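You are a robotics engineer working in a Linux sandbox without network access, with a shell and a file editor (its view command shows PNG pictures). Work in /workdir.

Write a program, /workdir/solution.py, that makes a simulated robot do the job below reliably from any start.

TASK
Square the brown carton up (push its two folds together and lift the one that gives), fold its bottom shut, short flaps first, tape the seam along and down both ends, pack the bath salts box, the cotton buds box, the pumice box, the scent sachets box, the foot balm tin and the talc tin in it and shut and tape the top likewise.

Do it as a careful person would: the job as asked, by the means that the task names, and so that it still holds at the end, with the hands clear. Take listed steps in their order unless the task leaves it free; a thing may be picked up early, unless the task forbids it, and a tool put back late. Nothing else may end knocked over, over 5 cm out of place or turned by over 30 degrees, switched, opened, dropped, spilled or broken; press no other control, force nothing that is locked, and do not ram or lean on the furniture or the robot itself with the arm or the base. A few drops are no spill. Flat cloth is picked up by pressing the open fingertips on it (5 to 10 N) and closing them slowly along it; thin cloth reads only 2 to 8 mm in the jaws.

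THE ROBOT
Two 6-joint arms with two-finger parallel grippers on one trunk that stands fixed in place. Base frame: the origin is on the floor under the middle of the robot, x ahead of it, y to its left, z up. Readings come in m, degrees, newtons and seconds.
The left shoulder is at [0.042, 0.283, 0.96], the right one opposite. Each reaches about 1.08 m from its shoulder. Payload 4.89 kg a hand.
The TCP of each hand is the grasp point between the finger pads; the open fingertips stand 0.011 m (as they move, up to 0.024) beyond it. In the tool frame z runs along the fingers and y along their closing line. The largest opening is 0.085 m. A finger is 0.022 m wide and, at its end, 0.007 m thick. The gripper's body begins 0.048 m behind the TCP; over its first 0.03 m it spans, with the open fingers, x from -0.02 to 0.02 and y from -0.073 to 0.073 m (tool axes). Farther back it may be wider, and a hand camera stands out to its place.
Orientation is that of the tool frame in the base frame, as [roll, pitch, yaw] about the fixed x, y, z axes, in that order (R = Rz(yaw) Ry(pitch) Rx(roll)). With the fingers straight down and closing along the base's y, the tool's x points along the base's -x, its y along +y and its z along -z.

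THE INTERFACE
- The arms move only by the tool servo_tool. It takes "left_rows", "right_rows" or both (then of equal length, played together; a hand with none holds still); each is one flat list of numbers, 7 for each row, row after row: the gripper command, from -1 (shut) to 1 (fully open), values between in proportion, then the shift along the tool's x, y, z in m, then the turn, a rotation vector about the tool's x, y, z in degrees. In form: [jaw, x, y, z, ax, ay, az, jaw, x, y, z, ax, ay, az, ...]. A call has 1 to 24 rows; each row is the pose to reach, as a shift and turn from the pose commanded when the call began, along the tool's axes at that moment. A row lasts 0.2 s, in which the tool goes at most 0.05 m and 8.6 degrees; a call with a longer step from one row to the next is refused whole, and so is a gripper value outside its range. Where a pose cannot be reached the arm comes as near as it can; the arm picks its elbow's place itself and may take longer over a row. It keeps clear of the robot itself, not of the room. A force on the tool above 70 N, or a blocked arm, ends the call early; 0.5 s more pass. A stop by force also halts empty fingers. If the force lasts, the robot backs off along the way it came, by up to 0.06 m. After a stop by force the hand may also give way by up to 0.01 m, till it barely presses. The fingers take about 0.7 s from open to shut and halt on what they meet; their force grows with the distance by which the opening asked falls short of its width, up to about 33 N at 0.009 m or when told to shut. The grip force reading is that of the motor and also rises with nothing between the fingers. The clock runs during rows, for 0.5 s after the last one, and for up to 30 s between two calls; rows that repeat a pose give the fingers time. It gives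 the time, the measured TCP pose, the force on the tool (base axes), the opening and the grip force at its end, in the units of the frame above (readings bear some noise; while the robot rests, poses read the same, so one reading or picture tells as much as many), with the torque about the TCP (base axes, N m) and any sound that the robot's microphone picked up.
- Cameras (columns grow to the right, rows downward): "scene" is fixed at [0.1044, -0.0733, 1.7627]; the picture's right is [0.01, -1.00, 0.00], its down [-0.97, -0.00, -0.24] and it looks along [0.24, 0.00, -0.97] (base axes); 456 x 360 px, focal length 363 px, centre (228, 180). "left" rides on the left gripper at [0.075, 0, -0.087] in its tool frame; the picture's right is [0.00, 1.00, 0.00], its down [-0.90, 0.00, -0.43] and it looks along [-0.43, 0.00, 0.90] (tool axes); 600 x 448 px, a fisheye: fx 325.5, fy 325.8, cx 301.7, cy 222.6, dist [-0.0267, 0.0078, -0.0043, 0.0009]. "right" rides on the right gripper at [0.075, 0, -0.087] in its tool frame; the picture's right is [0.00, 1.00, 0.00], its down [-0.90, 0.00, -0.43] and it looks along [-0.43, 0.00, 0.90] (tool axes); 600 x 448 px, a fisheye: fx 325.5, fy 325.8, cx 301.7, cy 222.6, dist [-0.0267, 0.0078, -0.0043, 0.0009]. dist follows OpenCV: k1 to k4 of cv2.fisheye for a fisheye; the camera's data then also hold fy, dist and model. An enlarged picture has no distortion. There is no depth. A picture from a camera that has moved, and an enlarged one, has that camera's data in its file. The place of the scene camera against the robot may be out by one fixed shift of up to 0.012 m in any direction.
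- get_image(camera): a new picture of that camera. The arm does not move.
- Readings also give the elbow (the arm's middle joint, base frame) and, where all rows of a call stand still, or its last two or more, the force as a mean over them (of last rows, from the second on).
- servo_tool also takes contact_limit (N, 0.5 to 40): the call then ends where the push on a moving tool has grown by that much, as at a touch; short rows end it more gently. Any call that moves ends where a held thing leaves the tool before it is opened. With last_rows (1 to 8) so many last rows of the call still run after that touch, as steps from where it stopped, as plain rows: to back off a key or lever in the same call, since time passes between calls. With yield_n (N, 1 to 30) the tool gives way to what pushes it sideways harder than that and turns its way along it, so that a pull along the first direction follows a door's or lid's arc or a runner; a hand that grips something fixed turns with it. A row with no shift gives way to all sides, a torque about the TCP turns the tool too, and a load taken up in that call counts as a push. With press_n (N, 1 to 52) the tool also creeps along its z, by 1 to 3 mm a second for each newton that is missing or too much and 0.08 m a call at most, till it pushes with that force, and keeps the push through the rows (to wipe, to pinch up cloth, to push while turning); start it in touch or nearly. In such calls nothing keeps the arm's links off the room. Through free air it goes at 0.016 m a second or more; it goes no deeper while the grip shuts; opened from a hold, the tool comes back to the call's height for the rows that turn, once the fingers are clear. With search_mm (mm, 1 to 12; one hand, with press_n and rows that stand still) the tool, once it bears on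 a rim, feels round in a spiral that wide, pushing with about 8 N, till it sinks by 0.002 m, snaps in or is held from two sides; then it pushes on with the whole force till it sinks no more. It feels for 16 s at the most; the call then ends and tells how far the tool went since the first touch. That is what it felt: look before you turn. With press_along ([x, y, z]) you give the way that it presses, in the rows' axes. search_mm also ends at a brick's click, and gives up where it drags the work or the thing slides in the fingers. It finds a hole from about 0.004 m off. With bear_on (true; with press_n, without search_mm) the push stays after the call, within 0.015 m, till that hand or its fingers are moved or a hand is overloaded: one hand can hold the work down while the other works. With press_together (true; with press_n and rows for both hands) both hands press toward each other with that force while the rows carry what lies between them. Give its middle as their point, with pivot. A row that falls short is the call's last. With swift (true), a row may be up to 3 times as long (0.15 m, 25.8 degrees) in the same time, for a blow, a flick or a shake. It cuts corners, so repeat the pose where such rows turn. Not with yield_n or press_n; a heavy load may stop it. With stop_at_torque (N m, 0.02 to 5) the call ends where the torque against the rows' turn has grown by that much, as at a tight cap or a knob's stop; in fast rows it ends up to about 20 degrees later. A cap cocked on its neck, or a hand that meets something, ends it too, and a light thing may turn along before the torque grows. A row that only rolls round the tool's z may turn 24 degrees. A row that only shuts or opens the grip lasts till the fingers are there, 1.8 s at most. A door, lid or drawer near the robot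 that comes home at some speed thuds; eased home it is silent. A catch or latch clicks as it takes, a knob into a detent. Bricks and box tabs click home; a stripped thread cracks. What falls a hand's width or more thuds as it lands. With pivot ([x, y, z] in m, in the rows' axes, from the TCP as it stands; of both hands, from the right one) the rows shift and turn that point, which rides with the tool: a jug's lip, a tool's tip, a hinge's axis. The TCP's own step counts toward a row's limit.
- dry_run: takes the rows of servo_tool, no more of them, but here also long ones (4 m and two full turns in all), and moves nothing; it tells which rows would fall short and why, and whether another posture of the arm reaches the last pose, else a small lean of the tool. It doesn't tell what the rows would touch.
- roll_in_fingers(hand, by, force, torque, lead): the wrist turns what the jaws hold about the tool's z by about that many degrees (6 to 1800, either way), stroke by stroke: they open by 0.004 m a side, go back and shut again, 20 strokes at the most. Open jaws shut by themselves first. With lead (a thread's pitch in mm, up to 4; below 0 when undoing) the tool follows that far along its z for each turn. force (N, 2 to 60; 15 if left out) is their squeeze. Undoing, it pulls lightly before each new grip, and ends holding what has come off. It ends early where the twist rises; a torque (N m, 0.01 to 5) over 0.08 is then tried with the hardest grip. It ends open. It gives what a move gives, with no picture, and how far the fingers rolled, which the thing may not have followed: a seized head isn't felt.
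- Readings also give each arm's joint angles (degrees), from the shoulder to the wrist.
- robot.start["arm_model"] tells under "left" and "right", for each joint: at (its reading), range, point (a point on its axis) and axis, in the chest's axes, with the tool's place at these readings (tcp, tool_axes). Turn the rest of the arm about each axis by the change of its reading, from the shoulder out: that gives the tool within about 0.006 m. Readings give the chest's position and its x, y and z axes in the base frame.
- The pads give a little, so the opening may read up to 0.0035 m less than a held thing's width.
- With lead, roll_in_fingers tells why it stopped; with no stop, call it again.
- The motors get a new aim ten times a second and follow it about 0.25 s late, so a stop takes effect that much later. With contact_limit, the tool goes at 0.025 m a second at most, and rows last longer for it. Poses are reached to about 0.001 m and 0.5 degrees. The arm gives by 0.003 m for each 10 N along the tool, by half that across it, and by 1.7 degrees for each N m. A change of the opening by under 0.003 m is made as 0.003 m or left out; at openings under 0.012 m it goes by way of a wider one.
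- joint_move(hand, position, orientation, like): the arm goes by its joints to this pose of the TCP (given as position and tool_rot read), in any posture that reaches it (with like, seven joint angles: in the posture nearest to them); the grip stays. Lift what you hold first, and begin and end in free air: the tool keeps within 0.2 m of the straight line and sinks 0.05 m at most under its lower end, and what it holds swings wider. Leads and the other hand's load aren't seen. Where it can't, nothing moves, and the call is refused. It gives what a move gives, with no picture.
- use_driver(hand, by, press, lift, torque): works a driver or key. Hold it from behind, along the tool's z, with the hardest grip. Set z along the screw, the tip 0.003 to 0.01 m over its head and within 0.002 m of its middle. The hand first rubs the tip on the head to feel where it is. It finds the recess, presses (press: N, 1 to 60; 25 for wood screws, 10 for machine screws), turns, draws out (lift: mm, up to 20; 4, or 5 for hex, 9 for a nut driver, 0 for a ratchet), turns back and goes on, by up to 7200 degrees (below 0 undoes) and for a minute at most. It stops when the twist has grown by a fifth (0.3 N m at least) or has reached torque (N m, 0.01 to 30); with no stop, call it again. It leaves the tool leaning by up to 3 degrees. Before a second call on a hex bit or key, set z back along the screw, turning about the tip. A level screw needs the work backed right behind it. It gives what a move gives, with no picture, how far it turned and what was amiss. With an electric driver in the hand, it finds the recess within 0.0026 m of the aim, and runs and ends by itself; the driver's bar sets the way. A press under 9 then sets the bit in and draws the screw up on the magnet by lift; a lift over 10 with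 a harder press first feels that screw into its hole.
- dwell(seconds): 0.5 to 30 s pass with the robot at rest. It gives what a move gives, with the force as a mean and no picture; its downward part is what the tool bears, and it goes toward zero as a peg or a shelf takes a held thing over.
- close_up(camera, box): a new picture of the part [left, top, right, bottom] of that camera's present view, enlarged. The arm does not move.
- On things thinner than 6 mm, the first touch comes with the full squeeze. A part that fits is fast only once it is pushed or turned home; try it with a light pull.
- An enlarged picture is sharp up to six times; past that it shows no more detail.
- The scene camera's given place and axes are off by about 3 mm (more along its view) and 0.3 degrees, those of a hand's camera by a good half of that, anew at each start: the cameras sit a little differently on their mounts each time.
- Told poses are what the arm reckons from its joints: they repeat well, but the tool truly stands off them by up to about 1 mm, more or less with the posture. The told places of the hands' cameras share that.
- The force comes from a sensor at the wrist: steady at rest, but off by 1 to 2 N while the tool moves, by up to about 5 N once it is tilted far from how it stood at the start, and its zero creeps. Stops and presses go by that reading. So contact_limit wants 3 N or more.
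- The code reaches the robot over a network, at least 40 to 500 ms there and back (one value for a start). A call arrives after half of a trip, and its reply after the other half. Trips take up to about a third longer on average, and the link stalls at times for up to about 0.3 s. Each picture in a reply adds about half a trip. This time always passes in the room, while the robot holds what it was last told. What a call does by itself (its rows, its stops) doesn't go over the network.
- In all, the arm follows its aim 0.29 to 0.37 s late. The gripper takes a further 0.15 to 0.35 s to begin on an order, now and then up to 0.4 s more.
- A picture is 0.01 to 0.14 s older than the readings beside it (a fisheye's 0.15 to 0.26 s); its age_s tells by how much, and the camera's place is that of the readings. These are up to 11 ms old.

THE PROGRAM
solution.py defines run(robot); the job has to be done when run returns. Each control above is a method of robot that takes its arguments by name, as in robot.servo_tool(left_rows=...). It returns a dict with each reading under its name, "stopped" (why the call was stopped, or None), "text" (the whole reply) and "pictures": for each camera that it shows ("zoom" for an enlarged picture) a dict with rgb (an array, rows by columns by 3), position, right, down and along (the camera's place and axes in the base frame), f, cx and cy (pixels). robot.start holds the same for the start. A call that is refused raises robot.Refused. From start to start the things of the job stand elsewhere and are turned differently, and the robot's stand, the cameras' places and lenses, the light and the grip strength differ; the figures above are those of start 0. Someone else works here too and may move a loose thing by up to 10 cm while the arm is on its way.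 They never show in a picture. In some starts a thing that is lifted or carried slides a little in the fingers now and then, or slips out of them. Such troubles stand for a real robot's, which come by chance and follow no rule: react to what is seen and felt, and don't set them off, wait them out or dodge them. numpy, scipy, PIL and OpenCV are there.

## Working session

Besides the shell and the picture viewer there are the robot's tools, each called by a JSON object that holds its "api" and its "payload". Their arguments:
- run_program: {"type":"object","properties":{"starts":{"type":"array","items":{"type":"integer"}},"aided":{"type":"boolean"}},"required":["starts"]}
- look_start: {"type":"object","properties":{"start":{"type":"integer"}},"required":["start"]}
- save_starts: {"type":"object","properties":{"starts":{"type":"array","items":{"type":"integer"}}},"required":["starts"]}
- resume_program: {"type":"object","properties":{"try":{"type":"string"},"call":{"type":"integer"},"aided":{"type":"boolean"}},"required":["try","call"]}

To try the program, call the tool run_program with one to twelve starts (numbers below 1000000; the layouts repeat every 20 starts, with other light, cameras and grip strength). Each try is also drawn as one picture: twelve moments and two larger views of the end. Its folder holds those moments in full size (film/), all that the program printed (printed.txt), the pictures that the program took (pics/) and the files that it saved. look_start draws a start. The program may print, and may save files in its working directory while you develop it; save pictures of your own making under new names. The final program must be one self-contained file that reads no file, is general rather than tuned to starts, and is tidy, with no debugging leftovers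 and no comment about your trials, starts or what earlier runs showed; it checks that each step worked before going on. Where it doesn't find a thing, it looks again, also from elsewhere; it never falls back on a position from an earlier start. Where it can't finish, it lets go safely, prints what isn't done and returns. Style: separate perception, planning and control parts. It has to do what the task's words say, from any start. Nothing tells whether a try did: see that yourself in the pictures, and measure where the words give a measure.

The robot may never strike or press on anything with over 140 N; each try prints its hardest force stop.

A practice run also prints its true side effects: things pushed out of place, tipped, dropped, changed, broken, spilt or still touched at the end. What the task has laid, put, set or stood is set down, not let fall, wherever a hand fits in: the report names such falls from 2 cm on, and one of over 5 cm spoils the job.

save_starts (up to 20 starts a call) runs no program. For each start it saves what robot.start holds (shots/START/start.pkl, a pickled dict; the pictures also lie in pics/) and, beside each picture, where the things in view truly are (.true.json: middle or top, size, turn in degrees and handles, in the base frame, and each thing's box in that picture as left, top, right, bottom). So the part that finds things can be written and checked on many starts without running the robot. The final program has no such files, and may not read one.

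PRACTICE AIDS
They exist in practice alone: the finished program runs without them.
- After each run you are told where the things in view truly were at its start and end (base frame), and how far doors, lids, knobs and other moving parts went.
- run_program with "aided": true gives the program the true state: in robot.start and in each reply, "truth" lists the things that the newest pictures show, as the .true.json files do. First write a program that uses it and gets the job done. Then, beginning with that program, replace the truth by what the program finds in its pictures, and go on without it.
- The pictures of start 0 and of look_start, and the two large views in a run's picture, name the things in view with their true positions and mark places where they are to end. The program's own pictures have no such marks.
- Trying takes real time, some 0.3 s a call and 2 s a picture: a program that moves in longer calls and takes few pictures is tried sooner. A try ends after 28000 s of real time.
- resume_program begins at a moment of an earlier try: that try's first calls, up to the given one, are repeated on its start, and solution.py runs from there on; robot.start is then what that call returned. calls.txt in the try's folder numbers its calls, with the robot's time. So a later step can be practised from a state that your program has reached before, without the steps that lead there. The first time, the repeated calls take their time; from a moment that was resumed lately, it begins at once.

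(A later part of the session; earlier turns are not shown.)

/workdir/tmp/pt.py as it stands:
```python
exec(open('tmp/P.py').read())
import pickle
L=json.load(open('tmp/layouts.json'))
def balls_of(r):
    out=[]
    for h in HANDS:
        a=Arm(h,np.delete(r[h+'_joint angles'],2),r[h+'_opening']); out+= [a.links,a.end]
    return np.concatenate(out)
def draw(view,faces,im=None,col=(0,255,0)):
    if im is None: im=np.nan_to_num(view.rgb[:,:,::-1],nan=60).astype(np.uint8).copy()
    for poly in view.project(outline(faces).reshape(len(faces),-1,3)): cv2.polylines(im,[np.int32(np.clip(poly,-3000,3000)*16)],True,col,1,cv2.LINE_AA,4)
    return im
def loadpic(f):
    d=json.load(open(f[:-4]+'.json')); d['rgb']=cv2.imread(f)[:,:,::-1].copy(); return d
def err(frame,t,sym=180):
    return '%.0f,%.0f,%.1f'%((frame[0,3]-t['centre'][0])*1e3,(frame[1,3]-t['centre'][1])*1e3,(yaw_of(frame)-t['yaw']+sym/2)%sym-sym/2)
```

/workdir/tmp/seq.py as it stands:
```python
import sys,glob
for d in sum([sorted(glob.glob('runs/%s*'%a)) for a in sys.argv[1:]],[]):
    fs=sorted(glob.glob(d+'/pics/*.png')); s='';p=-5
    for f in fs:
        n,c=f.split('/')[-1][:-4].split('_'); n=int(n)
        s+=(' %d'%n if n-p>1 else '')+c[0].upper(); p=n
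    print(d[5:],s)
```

{"api": "run_program", "payload": {"starts": [156,157,158,159,160,161,162,163,164,165,166,167]}}

```text
start 156: the program ran to its end; ended at 1166 s after 455 calls; force stops 0; side effects: none; picture: runs/089_start156/film.png
truly, at the start (base frame, m): bath salts box middle [0.66, -0.175, 0.766], turned -90.0 degrees; brown carton inside top [0.5, 0.26, 0.826], turned -90.0 degrees; cotton buds box middle [0.685, -0.077, 0.764], turned -73.0 degrees; pumice box middle [0.56, -0.175, 0.762], turned -90.0 degrees; scent sachets box middle [0.588, -0.065, 0.763], turned -7.0 degrees; foot balm tin middle [0.459, -0.216, 0.763], turned -90.0 degrees; talc tin middle [0.506, -0.083, 0.767], turned -66.0 degrees; red tape gun middle [0.556, 0.522, 0.777], turned -2.0 degrees; brown carton left wall middle [0.545, 0.295, 0.756], turned to 2.0 degrees (shut 90.0, open 0.0); brown carton left top flap middle [0.63, 0.295, 0.756], turned to 0.0 degrees (shut 90.0, open 0.0); brown carton left bottom flap middle [0.46, 0.295, 0.756], turned to 0.0 degrees (shut 90.0, open 0.0); brown carton front top flap middle [0.634, 0.26, 0.75], turned to 0.0 degrees (shut 90.0, open 0.0); brown carton front bottom flap middle [0.456, 0.26, 0.75], turned to 0.0 degrees (shut 90.0, open 0.0); packing board middle [0.555, 0.195, 0.744], turned -90.0 degrees; brown carton right wall middle [0.545, 0.075, 0.752], turned to 2.0 degrees (shut 90.0, open 0.0); brown carton right top flap middle [0.63, 0.075, 0.752], turned to -0.0 degrees (shut 90.0, open 0.0)
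truly, at the end (base frame, m): brown carton middle [0.561, 0.209, 0.8], turned -113.0 degrees
truly, parts that move: brown carton left wall turns from 90 (shut) to 0 (open) degrees: 2 at the start, 2 to 126.4 on the way, 88.3 at the end; brown carton left top flap turns from 90 (shut) to 0 (open) degrees: 0 at the start, 0 to 108.1 on the way, 89.9 at the end; brown carton left bottom flap turns from 90 (shut) to 0 (open) degrees: 0 at the start, 0 to 134.3 on the way, 89.7 at the end; brown carton front top flap turns from 90 (shut) to 0 (open) degrees: 0 at the start, -3.2 to 90.3 on the way, 90.3 at the end; brown carton front bottom flap turns from 90 (shut) to 0 (open) degrees: 0 at the start, 0 to 90.3 on the way, 90 at the end; brown carton right wall turns from 90 (shut) to 0 (open) degrees: 2 at the start, 2 to 126.4 on the way, 88.3 at the end; brown carton right top flap turns from 90 (shut) to 0 (open) degrees: -0 at the start, -0 to 107.6 on the way, 89.9 at the end; brown carton back top flap turns from 90 (shut) to 0 (open) degrees: 0 at the start, -0.6 to 90.3 on the way, 90.2 at the end

start 157: the program ran to its end; ended at 1292 s after 503 calls; force stops 0; side effects: none; picture: runs/089_start157/film.png
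truly, at the start (base frame, m): brown carton middle [0.432, 0.152, 0.75], turned -90.0 degrees; bath salts box middle [0.566, -0.267, 0.766], turned 124.0 degrees; brown carton inside top [0.387, 0.152, 0.826], turned -90.0 degrees; cotton buds box middle [0.545, -0.172, 0.764], turned -90.0 degrees; pumice box middle [0.385, -0.298, 0.762], turned -94.0 degrees; scent sachets box middle [0.442, -0.152, 0.763], turned -113.0 degrees; foot balm tin middle [0.368, -0.16, 0.763], turned 90.0 degrees; talc tin middle [0.292, -0.188, 0.767], turned 49.0 degrees; brown carton left top flap middle [0.517, 0.187, 0.756], turned to 0.0 degrees (shut 90.0, open 0.0); brown carton front top flap middle [0.521, 0.152, 0.75], turned to 0.0 degrees (shut 90.0, open 0.0); carton leaflet middle [0.775, -0.09, 0.873], turned -88.0 degrees; brown carton right top flap middle [0.516, -0.033, 0.752], turned to -0.0 degrees (shut 90.0, open 0.0); red tape gun middle [0.445, 0.414, 0.777], turned -2.0 degrees; brown carton left wall middle [0.432, 0.187, 0.756], turned to 2.0 degrees (shut 90.0, open 0.0); brown carton back top flap middle [0.52, 0.002, 0.759], turned to 0.0 degrees (shut 90.0, open 0.0); brown carton right wall middle [0.431, -0.033, 0.752], turned to 2.0 degrees (shut 90.0, open 0.0)
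truly, at the end (base frame, m): brown carton middle [0.539, 0.091, 0.8], turned -121.0 degrees
truly, parts that move: brown carton left top flap turns from 90 (shut) to 0 (open) degrees: 0 at the start, 0 to 108.9 on the way, 89.9 at the end; brown carton front top flap turns from 90 (shut) to 0 (open) degrees: 0 at the start, -0.4 to 90.3 on the way, 90.2 at the end; brown carton right top flap turns from 90 (shut) to 0 (open) degrees: -0 at the start, -0 to 108.9 on the way, 89.9 at the end; brown carton left wall turns from 90 (shut) to 0 (open) degrees: 2 at the start, 2 to 126.8 on the way, 87.7 at the end; brown carton back top flap turns from 90 (shut) to 0 (open) degrees: 0 at the start, -0.6 to 90.3 on the way, 90.2 at the end; brown carton right wall turns from 90 (shut) to 0 (open) degrees: 2 at the start, 2 to 126.8 on the way, 87.7 at the end; brown carton back wall turns from 90 (shut) to 0 (open) degrees: 178 at the start, 53.2 to 178 on the way, 92.3 at the end; brown carton right bottom flap turns from 90 (shut) to 0 (open) degrees: -0 at the start, -0 to 140.1 on the way, 89.7 at the end

start 158: the program ran to its end; ended at 1609 s after 656 calls; force stops 0; side effects: none; picture: runs/089_start158/film.png
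truly, at the start (base frame, m): brown carton middle [0.434, 0.105, 0.75], turned -90.0 degrees; bath salts box middle [0.568, -0.317, 0.766], turned 114.0 degrees; brown carton inside top [0.39, 0.106, 0.826], turned -90.0 degrees; cotton buds box middle [0.571, -0.223, 0.764], turned 168.0 degrees; pumice box middle [0.418, -0.344, 0.762], turned 86.0 degrees; scent sachets box middle [0.447, -0.222, 0.763], turned -90.0 degrees; foot balm tin middle [0.378, -0.263, 0.763], turned -21.0 degrees; talc tin middle [0.284, -0.227, 0.767], turned 139.0 degrees; brown carton left top flap middle [0.519, 0.14, 0.756], turned to 0.0 degrees (shut 90.0, open 0.0); brown carton front top flap middle [0.523, 0.105, 0.75], turned to 0.0 degrees (shut 90.0, open 0.0); carton leaflet middle [0.767, -0.093, 0.873], turned -85.0 degrees; brown carton back top flap middle [0.522, -0.045, 0.759], turned to 0.0 degrees (shut 90.0, open 0.0); brown carton left wall middle [0.434, 0.141, 0.756], turned to 2.0 degrees (shut 90.0, open 0.0); packing board middle [0.444, 0.04, 0.744], turned -90.0 degrees; brown carton right top flap middle [0.518, -0.08, 0.752], turned to -0.0 degrees (shut 90.0, open 0.0); brown carton back wall middle [0.433, -0.044, 0.759], turned to 178.0 degrees (shut 90.0, open 0.0)
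truly, at the end (base frame, m): brown carton middle [0.547, 0.056, 0.8], turned -112.0 degrees; brown carton inside top [0.476, 0.085, 0.756], turned -112.0 degrees
truly, parts that move: brown carton left top flap turns from 90 (shut) to 0 (open) degrees: 0 at the start, 0 to 108.3 on the way, 89.9 at the end; brown carton front top flap turns from 90 (shut) to 0 (open) degrees: 0 at the start, 0 to 90.3 on the way, 90.2 at the end; brown carton back top flap turns from 90 (shut) to 0 (open) degrees: 0 at the start, -1.2 to 90.3 on the way, 90.1 at the end; brown carton left wall turns from 90 (shut) to 0 (open) degrees: 2 at the start, 2 to 127.1 on the way, 89.3 at the end; brown carton right top flap turns from 90 (shut) to 0 (open) degrees: -0 at the start, -0 to 108.5 on the way, 89.9 at the end; brown carton back wall turns from 90 (shut) to 0 (open) degrees: 178 at the start, 52.9 to 178 on the way, 90.7 at the end; brown carton right wall turns from 90 (shut) to 0 (open) degrees: 2 at the start, 2 to 127.1 on the way, 89.3 at the end; brown carton right bottom flap turns from 90 (shut) to 0 (open) degrees: -0 at the start, -0 to 142.2 on the way, 89.7 at the end

start 159: the program ran to its end; ended at 1122 s after 443 calls; force stops 0; side effects: none; picture: runs/089_start159/film.png
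truly, at the start (base frame, m): bath salts box middle [0.51, -0.275, 0.766], turned -90.0 degrees; brown carton inside top [0.35, 0.16, 0.826], turned -90.0 degrees; cotton buds box middle [0.51, -0.163, 0.764], turned -90.0 degrees; pumice box middle [0.41, -0.275, 0.762], turned -90.0 degrees; scent sachets box middle [0.41, -0.167, 0.763], turned -90.0 degrees; foot balm tin middle [0.248, -0.246, 0.763], turned -33.0 degrees; talc tin middle [0.316, -0.146, 0.767], turned 169.0 degrees; brown carton left top flap middle [0.48, 0.195, 0.756], turned to 0.0 degrees (shut 90.0, open 0.0); brown carton front top flap middle [0.484, 0.16, 0.75], turned to 0.0 degrees (shut 90.0, open 0.0); brown carton left wall middle [0.395, 0.195, 0.756], turned to 2.0 degrees (shut 90.0, open 0.0); carton leaflet middle [0.708, -0.06, 0.873], turned -87.0 degrees; red tape gun middle [0.407, 0.422, 0.777], turned -2.0 degrees; packing board middle [0.405, 0.095, 0.744], turned -90.0 degrees; brown carton left bottom flap middle [0.31, 0.195, 0.756], turned to 0.0 degrees (shut 90.0, open 0.0); brown carton back top flap middle [0.484, 0.01, 0.759], turned to 0.0 degrees (shut 90.0, open 0.0); brown carton front bottom flap middle [0.306, 0.16, 0.75], turned to 0.0 degrees (shut 90.0, open 0.0)
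truly, at the end (base frame, m): brown carton middle [0.507, 0.113, 0.8], turned -112.0 degrees
truly, parts that move: brown carton left top flap turns from 90 (shut) to 0 (open) degrees: 0 at the start, 0 to 107.7 on the way, 89.9 at the end; brown carton front top flap turns from 90 (shut) to 0 (open) degrees: 0 at the start, 0 to 90.3 on the way, 90.3 at the end; brown carton left wall turns from 90 (shut) to 0 (open) degrees: 2 at the start, 2 to 126.9 on the way, 87.9 at the end; brown carton left bottom flap turns from 90 (shut) to 0 (open) degrees: 0 at the start, 0 to 140.1 on the way, 89.7 at the end; brown carton back top flap turns from 90 (shut) to 0 (open) degrees: 0 at the start, -1.6 to 90.3 on the way, 90.2 at the end; brown carton front bottom flap turns from 90 (shut) to 0 (open) degrees: 0 at the start, -0.1 to 90.3 on the way, 90 at the end; brown carton right wall turns from 90 (shut) to 0 (open) degrees: 2 at the start, 2 to 126.9 on the way, 87.9 at the end; brown carton right top flap turns from 90 (shut) to 0 (open) degrees: -0 at the start, -0 to 108 on the way, 89.9 at the end

start 160: the program ran to its end; ended at 1081 s after 418 calls; force stops 0; side effects: none; picture: runs/089_start160/film.png
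truly, at the start (base frame, m): bath salts box middle [0.402, -0.156, 0.766], turned 8.0 degrees; brown carton inside top [0.35, 0.16, 0.826], turned -90.0 degrees; cotton buds box middle [0.517, -0.175, 0.764], turned -55.0 degrees; pumice box middle [0.257, -0.283, 0.762], turned -91.0 degrees; scent sachets box middle [0.416, -0.312, 0.763], turned -7.0 degrees; foot balm tin middle [0.334, -0.293, 0.763], turned -70.0 degrees; talc tin middle [0.291, -0.203, 0.767], turned 19.0 degrees; brown carton left top flap middle [0.48, 0.195, 0.756], turned to 0.0 degrees (shut 90.0, open 0.0); brown carton front top flap middle [0.484, 0.16, 0.75], turned to 0.0 degrees (shut 90.0, open 0.0); carton leaflet middle [0.724, -0.064, 0.873], turned -88.0 degrees; red tape gun middle [0.406, 0.422, 0.777], turned -2.0 degrees; brown carton left wall middle [0.395, 0.195, 0.756], turned to 2.0 degrees (shut 90.0, open 0.0); packing board middle [0.405, 0.095, 0.744], turned -90.0 degrees; brown carton back top flap middle [0.484, 0.01, 0.759], turned to 0.0 degrees (shut 90.0, open 0.0); brown carton left bottom flap middle [0.31, 0.195, 0.756], turned to 0.0 degrees (shut 90.0, open 0.0); brown carton right top flap middle [0.48, -0.025, 0.752], turned to -0.0 degrees (shut 90.0, open 0.0)
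truly, at the end (base frame, m): brown carton middle [0.502, 0.107, 0.8], turned -113.0 degrees
truly, parts that move: brown carton left top flap turns from 90 (shut) to 0 (open) degrees: 0 at the start, 0 to 108.6 on the way, 89.9 at the end; brown carton front top flap turns from 90 (shut) to 0 (open) degrees: 0 at the start, -0.1 to 90.3 on the way, 90.2 at the end; brown carton left wall turns from 90 (shut) to 0 (open) degrees: 2 at the start, 2 to 126.8 on the way, 87.4 at the end; brown carton back top flap turns from 90 (shut) to 0 (open) degrees: 0 at the start, -1.7 to 90.3 on the way, 90.2 at the end; brown carton left bottom flap turns from 90 (shut) to 0 (open) degrees: 0 at the start, 0 to 135.4 on the way, 89.7 at the end; brown carton right top flap turns from 90 (shut) to 0 (open) degrees: -0 at the start, -0 to 109.2 on the way, 89.9 at the end; brown carton front bottom flap turns from 90 (shut) to 0 (open) degrees: 0 at the start, 0 to 90.3 on the way, 90 at the end; brown carton right bottom flap turns from 90 (shut) to 0 (open) degrees: -0 at the start, -0 to 146.1 on the way, 89.7 at the end

start 161: the program ran to its end; ended at 1480 s after 550 calls; force stops 0; side effects: none; picture: runs/089_start161/film.png
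truly, at the start (base frame, m): bath salts box middle [0.575, -0.178, 0.766], turned 7.0 degrees; brown carton inside top [0.402, 0.269, 0.826], turned -102.0 degrees; cotton buds box middle [0.588, -0.09, 0.764], turned -13.0 degrees; pumice box middle [0.469, -0.166, 0.762], turned -143.0 degrees; scent sachets box middle [0.416, -0.062, 0.763], turned -156.0 degrees; foot balm tin middle [0.3, -0.179, 0.763], turned -42.0 degrees; talc tin middle [0.314, -0.077, 0.767], turned -19.0 degrees; brown carton left top flap middle [0.536, 0.278, 0.756], turned to 0.0 degrees (shut 90.0, open 0.0); brown carton front top flap middle [0.533, 0.242, 0.75], turned to 0.0 degrees (shut 90.0, open 0.0); carton leaflet middle [0.768, 0.107, 0.873], turned -87.0 degrees; brown carton left wall middle [0.453, 0.295, 0.756], turned to 2.0 degrees (shut 90.0, open 0.0); red tape gun middle [0.457, 0.522, 0.777], turned -2.0 degrees; brown carton right top flap middle [0.492, 0.062, 0.752], turned to -0.0 degrees (shut 90.0, open 0.0); packing board middle [0.455, 0.195, 0.744], turned -90.0 degrees; brown carton back top flap middle [0.503, 0.095, 0.759], turned to 0.0 degrees (shut 90.0, open 0.0); brown carton left bottom flap middle [0.37, 0.312, 0.756], turned to 0.0 degrees (shut 90.0, open 0.0)
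truly, at the end (base frame, m): brown carton middle [0.558, 0.224, 0.8], turned -104.0 degrees
truly, parts that move: brown carton left top flap turns from 90 (shut) to 0 (open) degrees: 0 at the start, 0 to 108.7 on the way, 89.9 at the end; brown carton front top flap turns from 90 (shut) to 0 (open) degrees: 0 at the start, 0 to 90.3 on the way, 90.2 at the end; brown carton left wall turns from 90 (shut) to 0 (open) degrees: 2 at the start, 2 to 126.8 on the way, 88 at the end; brown carton right top flap turns from 90 (shut) to 0 (open) degrees: -0 at the start, -0 to 107.9 on the way, 89.9 at the end; brown carton back top flap turns from 90 (shut) to 0 (open) degrees: 0 at the start, -1.7 to 90.3 on the way, 90.2 at the end; brown carton left bottom flap turns from 90 (shut) to 0 (open) degrees: 0 at the start, 0 to 139.8 on the way, 89.7 at the end; brown carton front bottom flap turns from 90 (shut) to 0 (open) degrees: 0 at the start, -0.3 to 90.3 on the way, 90 at the end; brown carton right wall turns from 90 (shut) to 0 (open) degrees: 2 at the start, 2 to 126.8 on the way, 88 at the end

start 162: the program ran to its end; ended at 1050 s after 424 calls; force stops 0; side effects: none; picture: runs/089_start162/film.png
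truly, at the start (base frame, m): bath salts box middle [0.484, -0.267, 0.766], turned -39.0 degrees; brown carton inside top [0.679, 0.183, 0.826], turned -135.0 degrees; cotton buds box middle [0.564, -0.158, 0.764], turned -135.0 degrees; pumice box middle [0.414, -0.166, 0.762], turned -135.0 degrees; scent sachets box middle [0.49, -0.09, 0.763], turned -135.0 degrees; foot balm tin middle [0.328, -0.047, 0.763], turned 80.0 degrees; talc tin middle [0.381, 0.025, 0.767], turned 13.0 degrees; carton leaflet middle [0.769, -0.246, 0.873], turned -142.0 degrees; brown carton right top flap middle [0.64, -0.039, 0.752], turned to -0.0 degrees (shut 90.0, open 0.0); brown carton back top flap middle [0.667, -0.017, 0.759], turned to 0.0 degrees (shut 90.0, open 0.0); brown carton right wall middle [0.58, 0.021, 0.752], turned to 2.0 degrees (shut 90.0, open 0.0); brown carton left bottom flap middle [0.675, 0.237, 0.756], turned to 0.0 degrees (shut 90.0, open 0.0); brown carton back wall middle [0.605, 0.046, 0.759], turned to 178.0 degrees (shut 90.0, open 0.0); brown carton front bottom flap middle [0.648, 0.215, 0.75], turned to 0.0 degrees (shut 90.0, open 0.0); brown carton right bottom flap middle [0.52, 0.081, 0.752], turned to -0.0 degrees (shut 90.0, open 0.0); brown carton back bottom flap middle [0.542, 0.109, 0.759], turned to 0.0 degrees (shut 90.0, open 0.0)
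truly, at the end (base frame, m): brown carton middle [0.736, 0.05, 0.8], turned -128.0 degrees
truly, parts that move: brown carton right top flap turns from 90 (shut) to 0 (open) degrees: -0 at the start, -0 to 109.5 on the way, 89.9 at the end; brown carton back top flap turns from 90 (shut) to 0 (open) degrees: 0 at the start, 0 to 90.3 on the way, 90.2 at the end; brown carton right wall turns from 90 (shut) to 0 (open) degrees: 2 at the start, 2 to 90 on the way, 87.6 at the end; brown carton left bottom flap turns from 90 (shut) to 0 (open) degrees: 0 at the start, 0 to 136.5 on the way, 89.7 at the end; brown carton back wall turns from 90 (shut) to 0 (open) degrees: 178 at the start, 53.1 to 178 on the way, 92.4 at the end; brown carton front bottom flap turns from 90 (shut) to 0 (open) degrees: 0 at the start, 0 to 90.3 on the way, 90 at the end; brown carton right bottom flap turns from 90 (shut) to 0 (open) degrees: -0 at the start, -0 to 143.2 on the way, 89.7 at the end; brown carton back bottom flap turns from 90 (shut) to 0 (open) degrees: 0 at the start, 0 to 90.3 on the way, 90 at the end

start 163: the program ran to its end; ended at 1088 s after 452 calls; force stops 0; side effects: none; picture: runs/089_start163/film.png
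truly, at the start (base frame, m): brown carton middle [0.434, 0.177, 0.75], turned 78.0 degrees; bath salts box middle [0.449, -0.197, 0.766], turned 78.0 degrees; brown carton inside top [0.478, 0.168, 0.826], turned 78.0 degrees; cotton buds box middle [0.56, -0.063, 0.764], turned -90.0 degrees; pumice box middle [0.364, -0.115, 0.762], turned 131.0 degrees; scent sachets box middle [0.447, -0.004, 0.763], turned 41.0 degrees; foot balm tin middle [0.356, -0.213, 0.763], turned 165.0 degrees; talc tin middle [0.34, -0.031, 0.767], turned -25.0 degrees; carton leaflet middle [0.751, -0.001, 0.873], turned -88.0 degrees; brown carton back bottom flap middle [0.552, 0.305, 0.759], turned to 0.0 degrees (shut 90.0, open 0.0); brown carton back wall middle [0.465, 0.324, 0.759], turned to 178.0 degrees (shut 90.0, open 0.0); brown carton right wall middle [0.473, 0.358, 0.752], turned to 2.0 degrees (shut 90.0, open 0.0); red tape gun middle [0.457, 0.522, 0.777], turned -2.0 degrees; brown carton front bottom flap middle [0.521, 0.158, 0.75], turned to 0.0 degrees (shut 90.0, open 0.0); brown carton right top flap middle [0.39, 0.376, 0.752], turned to -0.0 degrees (shut 90.0, open 0.0); brown carton back top flap middle [0.379, 0.342, 0.759], turned to 0.0 degrees (shut 90.0, open 0.0)
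truly, at the end (base frame, m): brown carton middle [0.419, 0.193, 0.8], turned 59.0 degrees
truly, parts that move: brown carton back bottom flap turns from 90 (shut) to 0 (open) degrees: 0 at the start, 0 to 90.3 on the way, 90 at the end; brown carton back wall turns from 90 (shut) to 0 (open) degrees: 178 at the start, 53.5 to 178 on the way, 91.9 at the end; brown carton right wall turns from 90 (shut) to 0 (open) degrees: 2 at the start, 2 to 91 on the way, 88.1 at the end; brown carton front bottom flap turns from 90 (shut) to 0 (open) degrees: 0 at the start, 0 to 90.3 on the way, 90 at the end; brown carton right top flap turns from 90 (shut) to 0 (open) degrees: -0 at the start, -0 to 110 on the way, 89.9 at the end; brown carton back top flap turns from 90 (shut) to 0 (open) degrees: 0 at the start, -0.8 to 90.3 on the way, 90.3 at the end; brown carton left top flap turns from 90 (shut) to 0 (open) degrees: 0 at the start, 0 to 107.2 on the way, 89.9 at the end; brown carton left wall turns from 90 (shut) to 0 (open) degrees: 2 at the start, 2 to 126.5 on the way, 88.1 at the end

start 164: the program ran to its end; ended at 1238 s after 431 calls; force stops 0; side effects: none; picture: runs/089_start164/film.png
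truly, at the start (base frame, m): bath salts box middle [0.421, -0.182, 0.766], turned -122.0 degrees; brown carton inside top [0.5, 0.26, 0.826], turned -90.0 degrees; cotton buds box middle [0.66, -0.063, 0.764], turned -90.0 degrees; pumice box middle [0.752, -0.21, 0.759], turned 4.0 degrees; scent sachets box middle [0.575, -0.073, 0.763], turned -54.0 degrees; foot balm tin middle [0.536, -0.159, 0.763], turned 0.0 degrees; talc tin middle [0.421, -0.085, 0.767], turned -34.0 degrees; brown carton left top flap middle [0.63, 0.295, 0.756], turned to 0.0 degrees (shut 90.0, open 0.0); brown carton left wall middle [0.545, 0.295, 0.756], turned to 2.0 degrees (shut 90.0, open 0.0); brown carton front top flap middle [0.634, 0.26, 0.75], turned to 0.0 degrees (shut 90.0, open 0.0); red tape gun middle [0.557, 0.522, 0.777], turned -2.0 degrees; brown carton left bottom flap middle [0.46, 0.295, 0.756], turned to 0.0 degrees (shut 90.0, open 0.0); packing board middle [0.555, 0.195, 0.744], turned -90.0 degrees; brown carton right wall middle [0.545, 0.075, 0.752], turned to 2.0 degrees (shut 90.0, open 0.0); brown carton front bottom flap middle [0.456, 0.26, 0.75], turned to 0.0 degrees (shut 90.0, open 0.0); brown carton right top flap middle [0.63, 0.075, 0.752], turned to -0.0 degrees (shut 90.0, open 0.0)
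truly, at the end (base frame, m): brown carton middle [0.562, 0.171, 0.8], turned -112.0 degrees
truly, parts that move: brown carton left top flap turns from 90 (shut) to 0 (open) degrees: 0 at the start, 0 to 108.3 on the way, 89.9 at the end; brown carton left wall turns from 90 (shut) to 0 (open) degrees: 2 at the start, 2 to 126.7 on the way, 88.6 at the end; brown carton front top flap turns from 90 (shut) to 0 (open) degrees: 0 at the start, -3.6 to 90.3 on the way, 90.3 at the end; brown carton left bottom flap turns from 90 (shut) to 0 (open) degrees: 0 at the start, 0 to 139.6 on the way, 89.7 at the end; brown carton right wall turns from 90 (shut) to 0 (open) degrees: 2 at the start, 2 to 126.7 on the way, 88.6 at the end; brown carton front bottom flap turns from 90 (shut) to 0 (open) degrees: 0 at the start, 0 to 90.3 on the way, 90 at the end; brown carton right top flap turns from 90 (shut) to 0 (open) degrees: -0 at the start, -0 to 108.5 on the way, 89.9 at the end; brown carton back top flap turns from 90 (shut) to 0 (open) degrees: 0 at the start, -0.6 to 90.3 on the way, 90.2 at the end

start 165: the program ran to its end; ended at 367 s after 143 calls; force stops 0; side effects: gift carton is still touched; picture: runs/089_start165/film.png
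truly, at the start (base frame, m): brown carton middle [0.444, 0.254, 0.75], turned -90.0 degrees; bath salts box middle [0.525, -0.189, 0.766], turned -170.0 degrees; brown carton inside top [0.4, 0.255, 0.826], turned -90.0 degrees; cotton buds box middle [0.557, -0.069, 0.764], turned -90.0 degrees; pumice box middle [0.43, -0.219, 0.762], turned 6.0 degrees; scent sachets box middle [0.437, -0.064, 0.763], turned 82.0 degrees; foot balm tin middle [0.399, -0.153, 0.763], turned 80.0 degrees; talc tin middle [0.367, -0.079, 0.767], turned -113.0 degrees; brown carton right top flap middle [0.528, 0.069, 0.752], turned to -0.0 degrees (shut 90.0, open 0.0); carton leaflet middle [0.771, 0.047, 0.873], turned -97.0 degrees; brown carton back top flap middle [0.532, 0.104, 0.759], turned to 0.0 degrees (shut 90.0, open 0.0); brown carton right wall middle [0.443, 0.069, 0.752], turned to 2.0 degrees (shut 90.0, open 0.0); brown carton back wall middle [0.443, 0.105, 0.759], turned to 178.0 degrees (shut 90.0, open 0.0); red tape gun middle [0.458, 0.516, 0.777], turned -2.0 degrees; brown carton right bottom flap middle [0.358, 0.07, 0.752], turned to -0.0 degrees (shut 90.0, open 0.0); brown carton left top flap middle [0.53, 0.289, 0.756], turned to 0.0 degrees (shut 90.0, open 0.0)
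truly, at the end (base frame, m): brown carton middle [0.177, 0.127, 0.833], turned -104.0 degrees; bath salts box middle [0.525, -0.189, 0.766], turned -170.0 degrees; brown carton inside top [0.225, 0.107, 0.905], turned -104.0 degrees; cotton buds box middle [0.557, -0.069, 0.764], turned -90.0 degrees; pumice box middle [0.431, -0.219, 0.762], turned 6.0 degrees; scent sachets box middle [0.437, -0.064, 0.763], turned 82.0 degrees; foot balm tin middle [0.399, -0.153, 0.763], turned 80.0 degrees; talc tin middle [0.367, -0.079, 0.767], turned -113.0 degrees
truly, parts that move: brown carton right top flap turns from 90 (shut) to 0 (open) degrees: -0 at the start, -0 to 1 on the way, 1 at the end; brown carton back top flap turns from 90 (shut) to 0 (open) degrees: 0 at the start, -1.2 to 0.6 on the way, -0.3 at the end; brown carton right wall turns from 90 (shut) to 0 (open) degrees: 2 at the start, 2 to 127.1 on the way, 87.4 at the end; brown carton back wall turns from 90 (shut) to 0 (open) degrees: 178 at the start, 52.9 to 178 on the way, 92.6 at the end; brown carton right bottom flap turns from 90 (shut) to 0 (open) degrees: -0 at the start, -0 to 138.1 on the way, 88.7 at the end; brown carton left top flap turns from 90 (shut) to 0 (open) degrees: 0 at the start, 0 to 0 on the way, 0 at the end; brown carton front top flap turns from 90 (shut) to 0 (open) degrees: 0 at the start, 0 to 1.6 on the way, 0.9 at the end; brown carton left wall turns from 90 (shut) to 0 (open) degrees: 2 at the start, 2 to 127.1 on the way, 87.4 at the end
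Stopped: the carton is not to be seen as it should be. Not done: tape the bottom; put the tape gun back; turn the carton upright; pack the goods; fold the top's short flaps; fold the top's long flaps; tape the top.
Not packed: bath salts box, cotton buds box, pumice box, scent sachets box, foot balm tin, talc tin.

start 166: the program ran to its end; ended at 1188 s after 444 calls; force stops 0; side effects: none; picture: runs/089_start166/film.png
truly, at the start (base frame, m): bath salts box middle [0.469, -0.231, 0.766], turned -136.0 degrees; brown carton inside top [0.672, 0.185, 0.826], turned -136.0 degrees; cotton buds box middle [0.528, -0.156, 0.764], turned 157.0 degrees; pumice box middle [0.409, -0.111, 0.762], turned 133.0 degrees; scent sachets box middle [0.477, -0.084, 0.763], turned -136.0 degrees; foot balm tin middle [0.301, -0.061, 0.763], turned -108.0 degrees; talc tin middle [0.43, 0.003, 0.767], turned 89.0 degrees; brown carton front bottom flap middle [0.641, 0.217, 0.75], turned to 0.0 degrees (shut 90.0, open 0.0); brown carton left bottom flap middle [0.669, 0.239, 0.756], turned to 0.0 degrees (shut 90.0, open 0.0); brown carton back bottom flap middle [0.533, 0.113, 0.759], turned to 0.0 degrees (shut 90.0, open 0.0); carton leaflet middle [0.776, -0.24, 0.873], turned -136.0 degrees; brown carton right bottom flap middle [0.51, 0.086, 0.752], turned to -0.0 degrees (shut 90.0, open 0.0); brown carton left wall middle [0.728, 0.178, 0.756], turned to 2.0 degrees (shut 90.0, open 0.0); packing board middle [0.663, 0.101, 0.744], turned -136.0 degrees; brown carton back wall middle [0.595, 0.049, 0.759], turned to 178.0 degrees (shut 90.0, open 0.0); brown carton right wall middle [0.569, 0.025, 0.752], turned to 2.0 degrees (shut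 90.0, open 0.0)
truly, at the end (base frame, m): brown carton middle [0.712, -0.001, 0.8], turned -137.0 degrees
truly, parts that move: brown carton front bottom flap turns from 90 (shut) to 0 (open) degrees: 0 at the start, 0 to 90.3 on the way, 90 at the end; brown carton left bottom flap turns from 90 (shut) to 0 (open) degrees: 0 at the start, 0 to 140.3 on the way, 89.7 at the end; brown carton back bottom flap turns from 90 (shut) to 0 (open) degrees: 0 at the start, -0.2 to 90.3 on the way, 90 at the end; brown carton right bottom flap turns from 90 (shut) to 0 (open) degrees: -0 at the start, -0 to 139.5 on the way, 89.7 at the end; brown carton left wall turns from 90 (shut) to 0 (open) degrees: 2 at the start, 2 to 126.7 on the way, 87.5 at the end; brown carton back wall turns from 90 (shut) to 0 (open) degrees: 178 at the start, 53.3 to 178 on the way, 92.5 at the end; brown carton right wall turns from 90 (shut) to 0 (open) degrees: 2 at the start, 2 to 89.6 on the way, 87.5 at the end; brown carton right top flap turns from 90 (shut) to 0 (open) degrees: -0 at the start, -0 to 107.5 on the way, 89.9 at the end

start 167: the program ran to its end; ended at 1354 s after 526 calls; force stops 0; side effects: none; picture: runs/089_start167/film.png
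truly, at the start (base frame, m): bath salts box middle [0.609, -0.262, 0.766], turned -36.0 degrees; brown carton inside top [0.821, 0.183, 0.826], turned -135.0 degrees; cotton buds box middle [0.721, -0.166, 0.764], turned -162.0 degrees; pumice box middle [0.555, -0.166, 0.762], turned -135.0 degrees; scent sachets box middle [0.62, -0.104, 0.763], turned 43.0 degrees; foot balm tin middle [0.452, -0.105, 0.763], turned -150.0 degrees; talc tin middle [0.514, -0.025, 0.767], turned -125.0 degrees; brown carton back bottom flap middle [0.683, 0.109, 0.759], turned to 0.0 degrees (shut 90.0, open 0.0); brown carton right bottom flap middle [0.661, 0.081, 0.752], turned to -0.0 degrees (shut 90.0, open 0.0); brown carton right wall middle [0.721, 0.021, 0.752], turned to 2.0 degrees (shut 90.0, open 0.0); brown carton back wall middle [0.746, 0.046, 0.759], turned to 178.0 degrees (shut 90.0, open 0.0); brown carton front bottom flap middle [0.789, 0.215, 0.75], turned to 0.0 degrees (shut 90.0, open 0.0); brown carton back top flap middle [0.809, -0.017, 0.759], turned to 0.0 degrees (shut 90.0, open 0.0); brown carton left bottom flap middle [0.817, 0.237, 0.756], turned to 0.0 degrees (shut 90.0, open 0.0)
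truly, at the end (base frame, m): brown carton middle [0.762, -0.017, 0.8], turned -135.0 degrees
truly, parts that move: brown carton back bottom flap turns from 90 (shut) to 0 (open) degrees: 0 at the start, -0.2 to 90.3 on the way, 90 at the end; brown carton right bottom flap turns from 90 (shut) to 0 (open) degrees: -0 at the start, -0 to 146 on the way, 89.7 at the end; brown carton right wall turns from 90 (shut) to 0 (open) degrees: 2 at the start, 2 to 89.9 on the way, 89.2 at the end; brown carton back wall turns from 90 (shut) to 0 (open) degrees: 178 at the start, 53.3 to 178 on the way, 90.8 at the end; brown carton front bottom flap turns from 90 (shut) to 0 (open) degrees: 0 at the start, 0 to 90.3 on the way, 90 at the end; brown carton back top flap turns from 90 (shut) to 0 (open) degrees: 0 at the start, 0 to 90.3 on the way, 90.2 at the end; brown carton left bottom flap turns from 90 (shut) to 0 (open) degrees: 0 at the start, 0 to 135.2 on the way, 89.7 at the end; brown carton left wall turns from 90 (shut) to 0 (open) degrees: 2 at the start, 2 to 126.7 on the way, 89.2 at the end
```

```bash
cd /workdir && python3 tmp/ends2.py 089; python3 tmp/seq.py 089; for s in runs/089_*; do echo $s; cat $s/printed.txt; done
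```

```text
089_start156  0LRS 3S 5LR 9LR 14L 17L 20LR 23LR 27L 29L 32R 34R 37R 39R 42R 44R 48LR 61LR 67S 76LR 82SLR 94LR 100SLR 108LR 114SLR 132LR 136L 138L 141L 145L 148L 153LSLR 202L 212LR 216LR 219LR 222L 224L 229SLR 241LR 247SLR 259LR 266R 273SLR 285R 292SLR 304R 312SLR 324L 331SLR 342L 349SLR 362L 369SLR 383SLR 390LR 394SLR 407LR 411L 414L 416L 420L 423L 427LSLR 478L 487LR 490LR 493L 495L
089_start157  0LRS 4S 6LR 12LR 19R 21R 24LR 29LR 33R 35R 38L 40L 43LR 47LR 51L 53L 57LR 60LR 64R 66R 69LR 72LR 76R 78R 82S 84LR 88LR 92LR 103LR 107S 116LR 119R 121R 126SLR 137LR 144SLR 152LR 156SLR 170LR 174L 177L 179L 184L 187L 192LSLR 245L 255LR 258LR 261L 264L 269SLR 280LR 287SLR 299LR 305R 312SLR 324R 331SLR 342R 350SLR 362L 370SLR 382L 388SLR 401L 407SLR 421SLR 428LR 432SLR 445LR 449L 452L 456SLR 466LR 470L 474L 477L 480LSLR 529L 539LR 542LR 545L 547L
089_start158  0LRS 4S 6LR 10LR 14LR 26LR 38LR 43S 54LR 60SLR 71LR 77SLR 85LR 90SLR 106LR 109L 111L 115SLR 127LR 130L 135L 138L 144LSLR 197L 209LR 213LR 216LR 219LR 222LR 227LR 230L 232L 235L 240L 243L 248LSLR 296L 307LR 311LR 314L 316L 322SLR 334LR 341SLR 354LR 358R 366LR 369LR 372LR 375R 377R 379R 388SLR 399R 405SLR 416R 423SLR 435R 441SLR 453L 462LR 467R 469R 471LR 475LR 478R 480R 483L 489SLR 500L 506SLR 520SLR 527LR 531SLR 544LR 547L 550L 552L 556L 560L 564LR 567L 569L 571LR 574LR 577L 580L 589L 591L 594L 598L 601L 609L 611L 613L 615L 618L 622L 626L 629LSLR 687L 697LR 700LR 703L 705L
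089_start159  0LRS 3S 5LR 9LR 13LR 26LR 33S 44LR 51SLR 62LR 69SLR 78LR 82SLR 98LR 101L 105L 107L 112L 115L 119LSLR 173L 183LR 186LR 189L 192L 198SLR 210LR 215SLR 227LR 232R 236LR 239LR 242LR 245LR 250R 252R 254R 262SLR 274R 281SLR 292R 300SLR 312R 319SLR 332R 339SLR 351L 358SLR 372SLR 379LR 383SLR 396LR 400L 404L 406L 410L 413L 419LSLR 469L 478LR 481LR 484L 487L
089_start160  0LRS 3S 5LR 9LR 13L 16L 19LR 31L 33R 39S 50LR 57SLR 68LR 75SLR 83LR 88SLR 104LR 107L 111L 113L 118L 121L 125LSLR 177L 187LR 190LR 193L 195L 201SLR 213LR 218SLR 230LR 235L 241SLR 252R 259SLR 271R 279SLR 290R 297SLR 309L 317SLR 330L 337SLR 350SLR 357LR 361SLR 374LR 379L 382L 384L 388L 391L 396LSLR 444L 453LR 456LR 459L 462L
089_start161  0LRS 4S 6LR 10LR 16LR 30LR 35S 46LR 53SLR 67LR 75SLR 83LR 88SLR 104LR 108L 111L 113R 115R 118L 122L 125L 129LSLR 177LR 180LR 184LR 187L 189L 191L 193L 206L 208L 210L 214L 219SLR 229LR 233L 238L 241L 249L 252L 254L 256L 259L 263L 266L 271LSLR 320L 330LR 333LR 336L 339L 343SLR 354LR 360SLR 370LR 374R 380SLR 391R 397SLR 409L 415SLR 428L 434SLR 446L 453SLR 464L 470SLR 483SLR 490LR 494SLR 507LR 511L 513L 515L 519L 523L 528LSLR 575L 585LR 589LR 592L 594L
089_start162  0LRS 3S 5LR 9LR 13LR 27LR 32S 43LR 50SLR 66LR 73SLR 82LR 88SLR 107LR 112L 114L 116L 121L 124L 129LSLR 183L 193LR 197LR 200L 203L 208SLR 220LR 227SLR 238LR 243L 249SLR 262L 269SLR 283L 290SLR 301L 309SLR 320L 327SLR 338L 344SLR 356SLR 363LR 368SLR 384LR 388L 390L 392L 396L 399L 404LSLR 453L 462LR 465LR 468L 470L
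089_start163  0LRS 3S 5LR 9LR 13LR 27LR 41LR 49S 59LR 67SLR 81LR 85R 88R 91SLR 99LR 102LR 107SLR 122LR 127L 129L 131R 134R 136L 140L 144L 149LSLR 196L 207LR 210LR 213L 215L 220SLR 231LR 236SLR 246LR 252R 259SLR 272R 278SLR 290L 297SLR 308L 315SLR 328L 335SLR 347L 354SLR 367SLR 374LR 378SLR 391LR 396L 399L 403SLR 414LR 418L 422L 425L 429LSLR 476L 486LR 490LR 493L 495L
089_start164  0LRS 4S 6L 8R 11LR 16R 19R 22LR 36LR 43S 54LR 59SLR 72LR 77SLR 85LR 91SLR 108LR 111L 114L 116L 120L 124L 130LSLR 186L 196LR 200LR 203L 205L 211SLR 223LR 228SLR 239LR 244R 252SLR 265R 271SLR 283R 291SLR 303R 310SLR 321R 329SLR 341L 348SLR 362SLR 369LR 373SLR 386LR 390L 393L 395L 399L 402L 405LSLR 457L 467LR 470LR 473L 476L
089_start165  0LRS 4S 6LR 10LR 14LR 27LR 32S 43LR 50SLR 63LR 71SLR 79LR 84SLR 100LR 104L 108L 110R 112R 115L 119L 122L 126L 130L 139L 145L 153LR 157LR 161LR 164LR 167LR 171LR
089_start166  0LRS 4S 7LR 11LR 18LR 33LR 38S 49LR 55SLR 71LR 77SLR 85LR 91SLR 110LR 115L 117L 119L 124L 127L 132LSLR 183L 193LR 198LR 201L 203L 209SLR 220LR 226SLR 236LR 243L 249SLR 260L 268SLR 280L 288SLR 299L 306SLR 318L 326SLR 337L 343SLR 355SLR 362LR 368SLR 386LR 389L 391L 396SLR 406LR 409L 413L 416L 420LSLR 469L 478LR 482LR 485L 487L
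089_start167  0LRS 4S 7LR 14LR 18LR 34L 36R 43LR 49LR 53R 55R 58R 62R 65LR 79LR 85S 94LR 101SLR 113LR 119SLR 127LR 130SLR 149LR 153L 155L 161SLR 176LR 179L 184L 187L 190LSLR 235L 245LR 250LR 253L 255L 259SLR 271LR 276SLR 288LR 293L 299SLR 310L 318SLR 330L 337SLR 348L 358LR 361LR 364LR 368R 370R 374SLR 385LR 389L 395SLR 406L 413SLR 424L 431SLR 444SLR 451LR 455SLR 468LR 471L 474L 479SLR 492LR 495L 499L 502L 507LSLR 552L 562LR 567LR 570L 572L
runs/089_start156
runs/089_start157
runs/089_start158
runs/089_start159
runs/089_start160
runs/089_start161
runs/089_start162
runs/089_start163
runs/089_start164
runs/089_start165
Stopped: the carton is not to be seen as it should be. Not done: tape the bottom; put the tape gun back; turn the carton upright; pack the goods; fold the top's short flaps; fold the top's long flaps; tape the top.
Not packed: bath salts box, cotton buds box, pumice box, scent sachets box, foot balm tin, talc tin.
runs/089_start166
runs/089_start167
```

View /workdir/runs/089_start165/film.png

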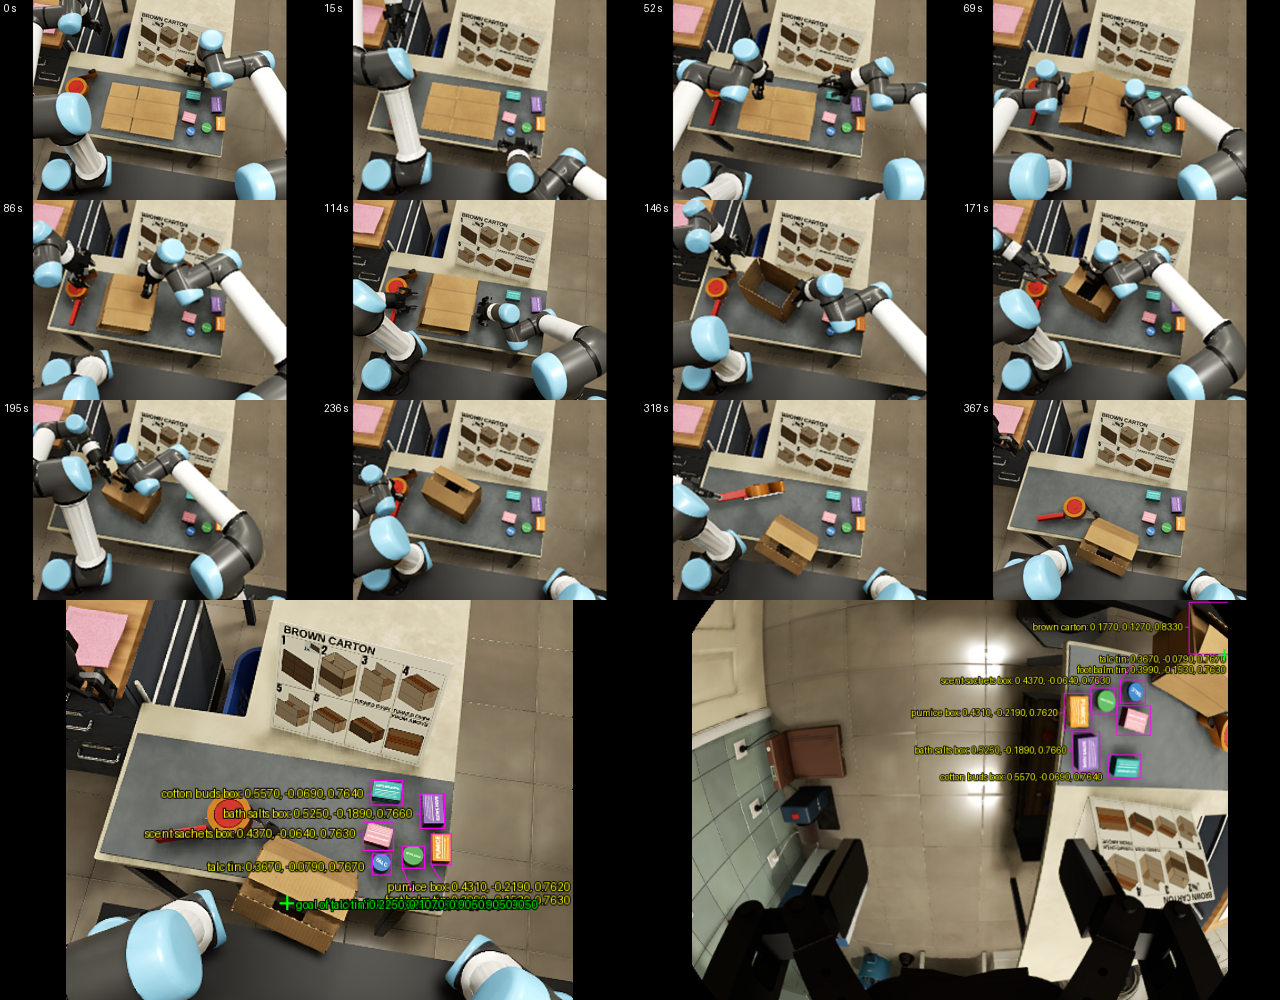

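View /workdir/tmp/m2.png

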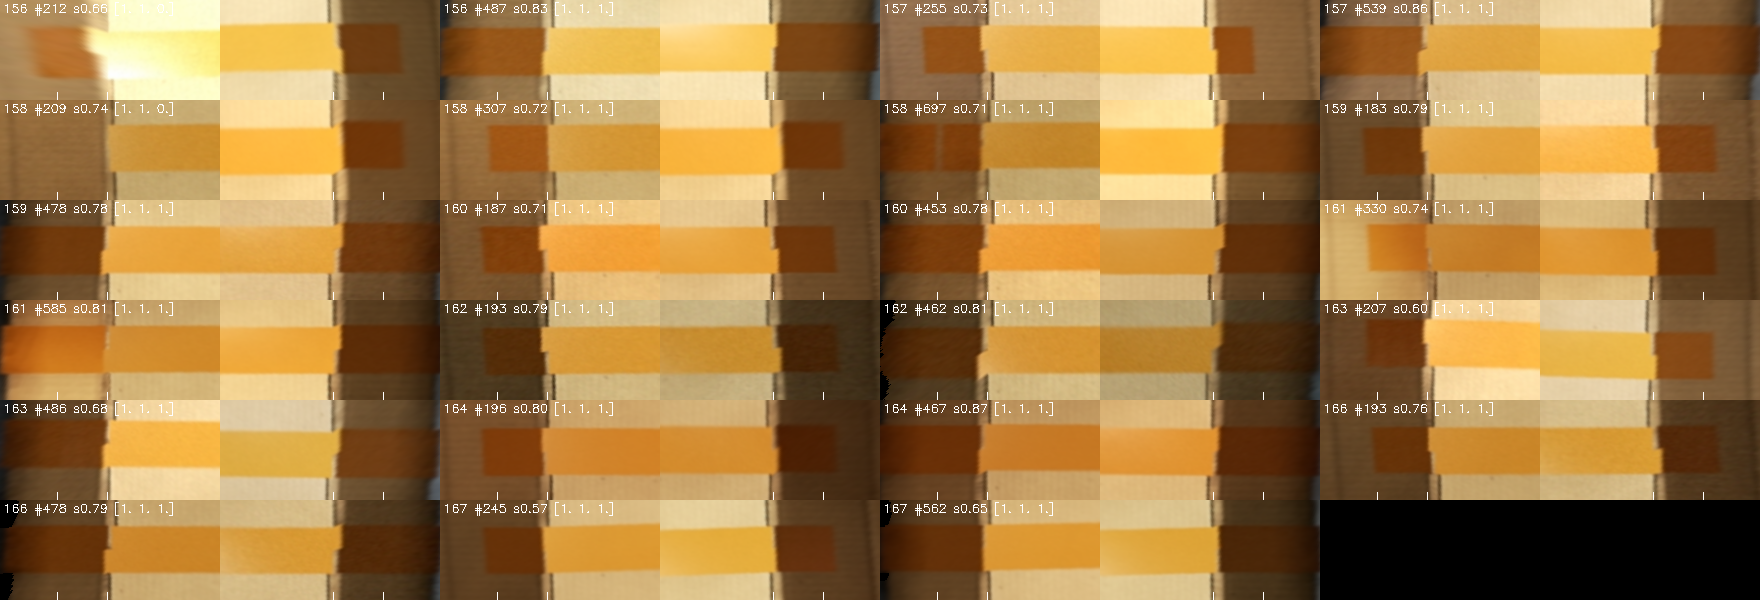

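```bash
cd /workdir && sed -n 85,143p runs/089_start165/calls.txt | cut -c1-230; ls runs/089_start165/pics | grep png | tail -32; cat tmp/mont.py
```

```text
85 221.2 s get_image
86 227.0 s servo_tool
87 227.1 s get_image
88 230.1 s servo_tool
89 230.1 s get_image
90 235.6 s servo_tool
91 235.7 s get_image
92 237.0 s servo_tool
93 239.1 s servo_tool
94 241.3 s servo_tool
95 241.4 s get_image
96 245.3 s servo_tool
97 247.0 s servo_tool
98 247.0 s get_image
99 259.4 s servo_tool
100 264.4 s servo_tool
101 264.5 s get_image
102 267.0 s servo_tool
103 269.5 s servo_tool
104 271.2 s servo_tool
105 271.2 s get_image
106 282.2 s servo_tool
107 285.7 s servo_tool
108 289.1 s servo_tool
109 292.6 s servo_tool
110 295.0 s servo_tool
111 297.6 s servo_tool
112 297.6 s get_image
113 300.1 s servo_tool
114 302.4 s servo_tool
115 304.8 s servo_tool
116 307.2 s servo_tool
117 309.6 s servo_tool
118 309.7 s get_image
119 317.6 s servo_tool
120 320.1 s servo_tool
121 323.4 s servo_tool
122 326.5 s servo_tool
123 328.8 s servo_tool
124 333.6 s servo_tool
125 333.6 s get_image
126 333.7 s get_image
127 338.5 s servo_tool
128 338.5 s get_image
129 338.6 s get_image
130 344.1 s servo_tool
131 346.2 s servo_tool
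132 346.2 s get_image
133 346.3 s get_image
134 352.2 s servo_tool
135 352.3 s get_image
136 352.4 s get_image
137 355.7 s servo_tool
138 355.7 s get_image
139 355.8 s get_image
140 361.5 s servo_tool
141 361.6 s get_image
142 361.7 s get_image
143 367.0 s servo_tool
072_left.png
073_right.png
079_left.png
080_right.png
084_scene.png
085_left.png
086_right.png
100_left.png
101_right.png
104_left.png
108_left.png
110_right.png
112_right.png
115_left.png
119_left.png
122_left.png
126_left.png
130_left.png
139_left.png
145_left.png
153_left.png
154_right.png
157_left.png
158_right.png
161_left.png
162_right.png
164_left.png
165_right.png
167_left.png
168_right.png
171_left.png
172_right.png
import sys,glob,cv2,numpy as np
d,a,b=sys.argv[1],int(sys.argv[2]),int(sys.argv[3]); w=int(sys.argv[4]) if len(sys.argv)>4 else 250
fs=[f for f in sorted(glob.glob('runs/%s/pics/*.png'%d)) if a<=int(f.split('/')[-1].split('_')[0])<=b]
t=[]
for f in fs:
    im=cv2.resize(cv2.imread(f),(w,w*3//4),interpolation=cv2.INTER_AREA); cv2.putText(im,f.split('/')[-1][:-4],(2,12),0,0.45,(0,255,255),1); t.append(im)
n=2000//w
while len(t)%n: t.append(0*t[0])
cv2.imwrite('tmp/m2.png',np.vstack([np.hstack(t[i:i+n]) for i in range(0,len(t),n)])); print(len(fs))
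```

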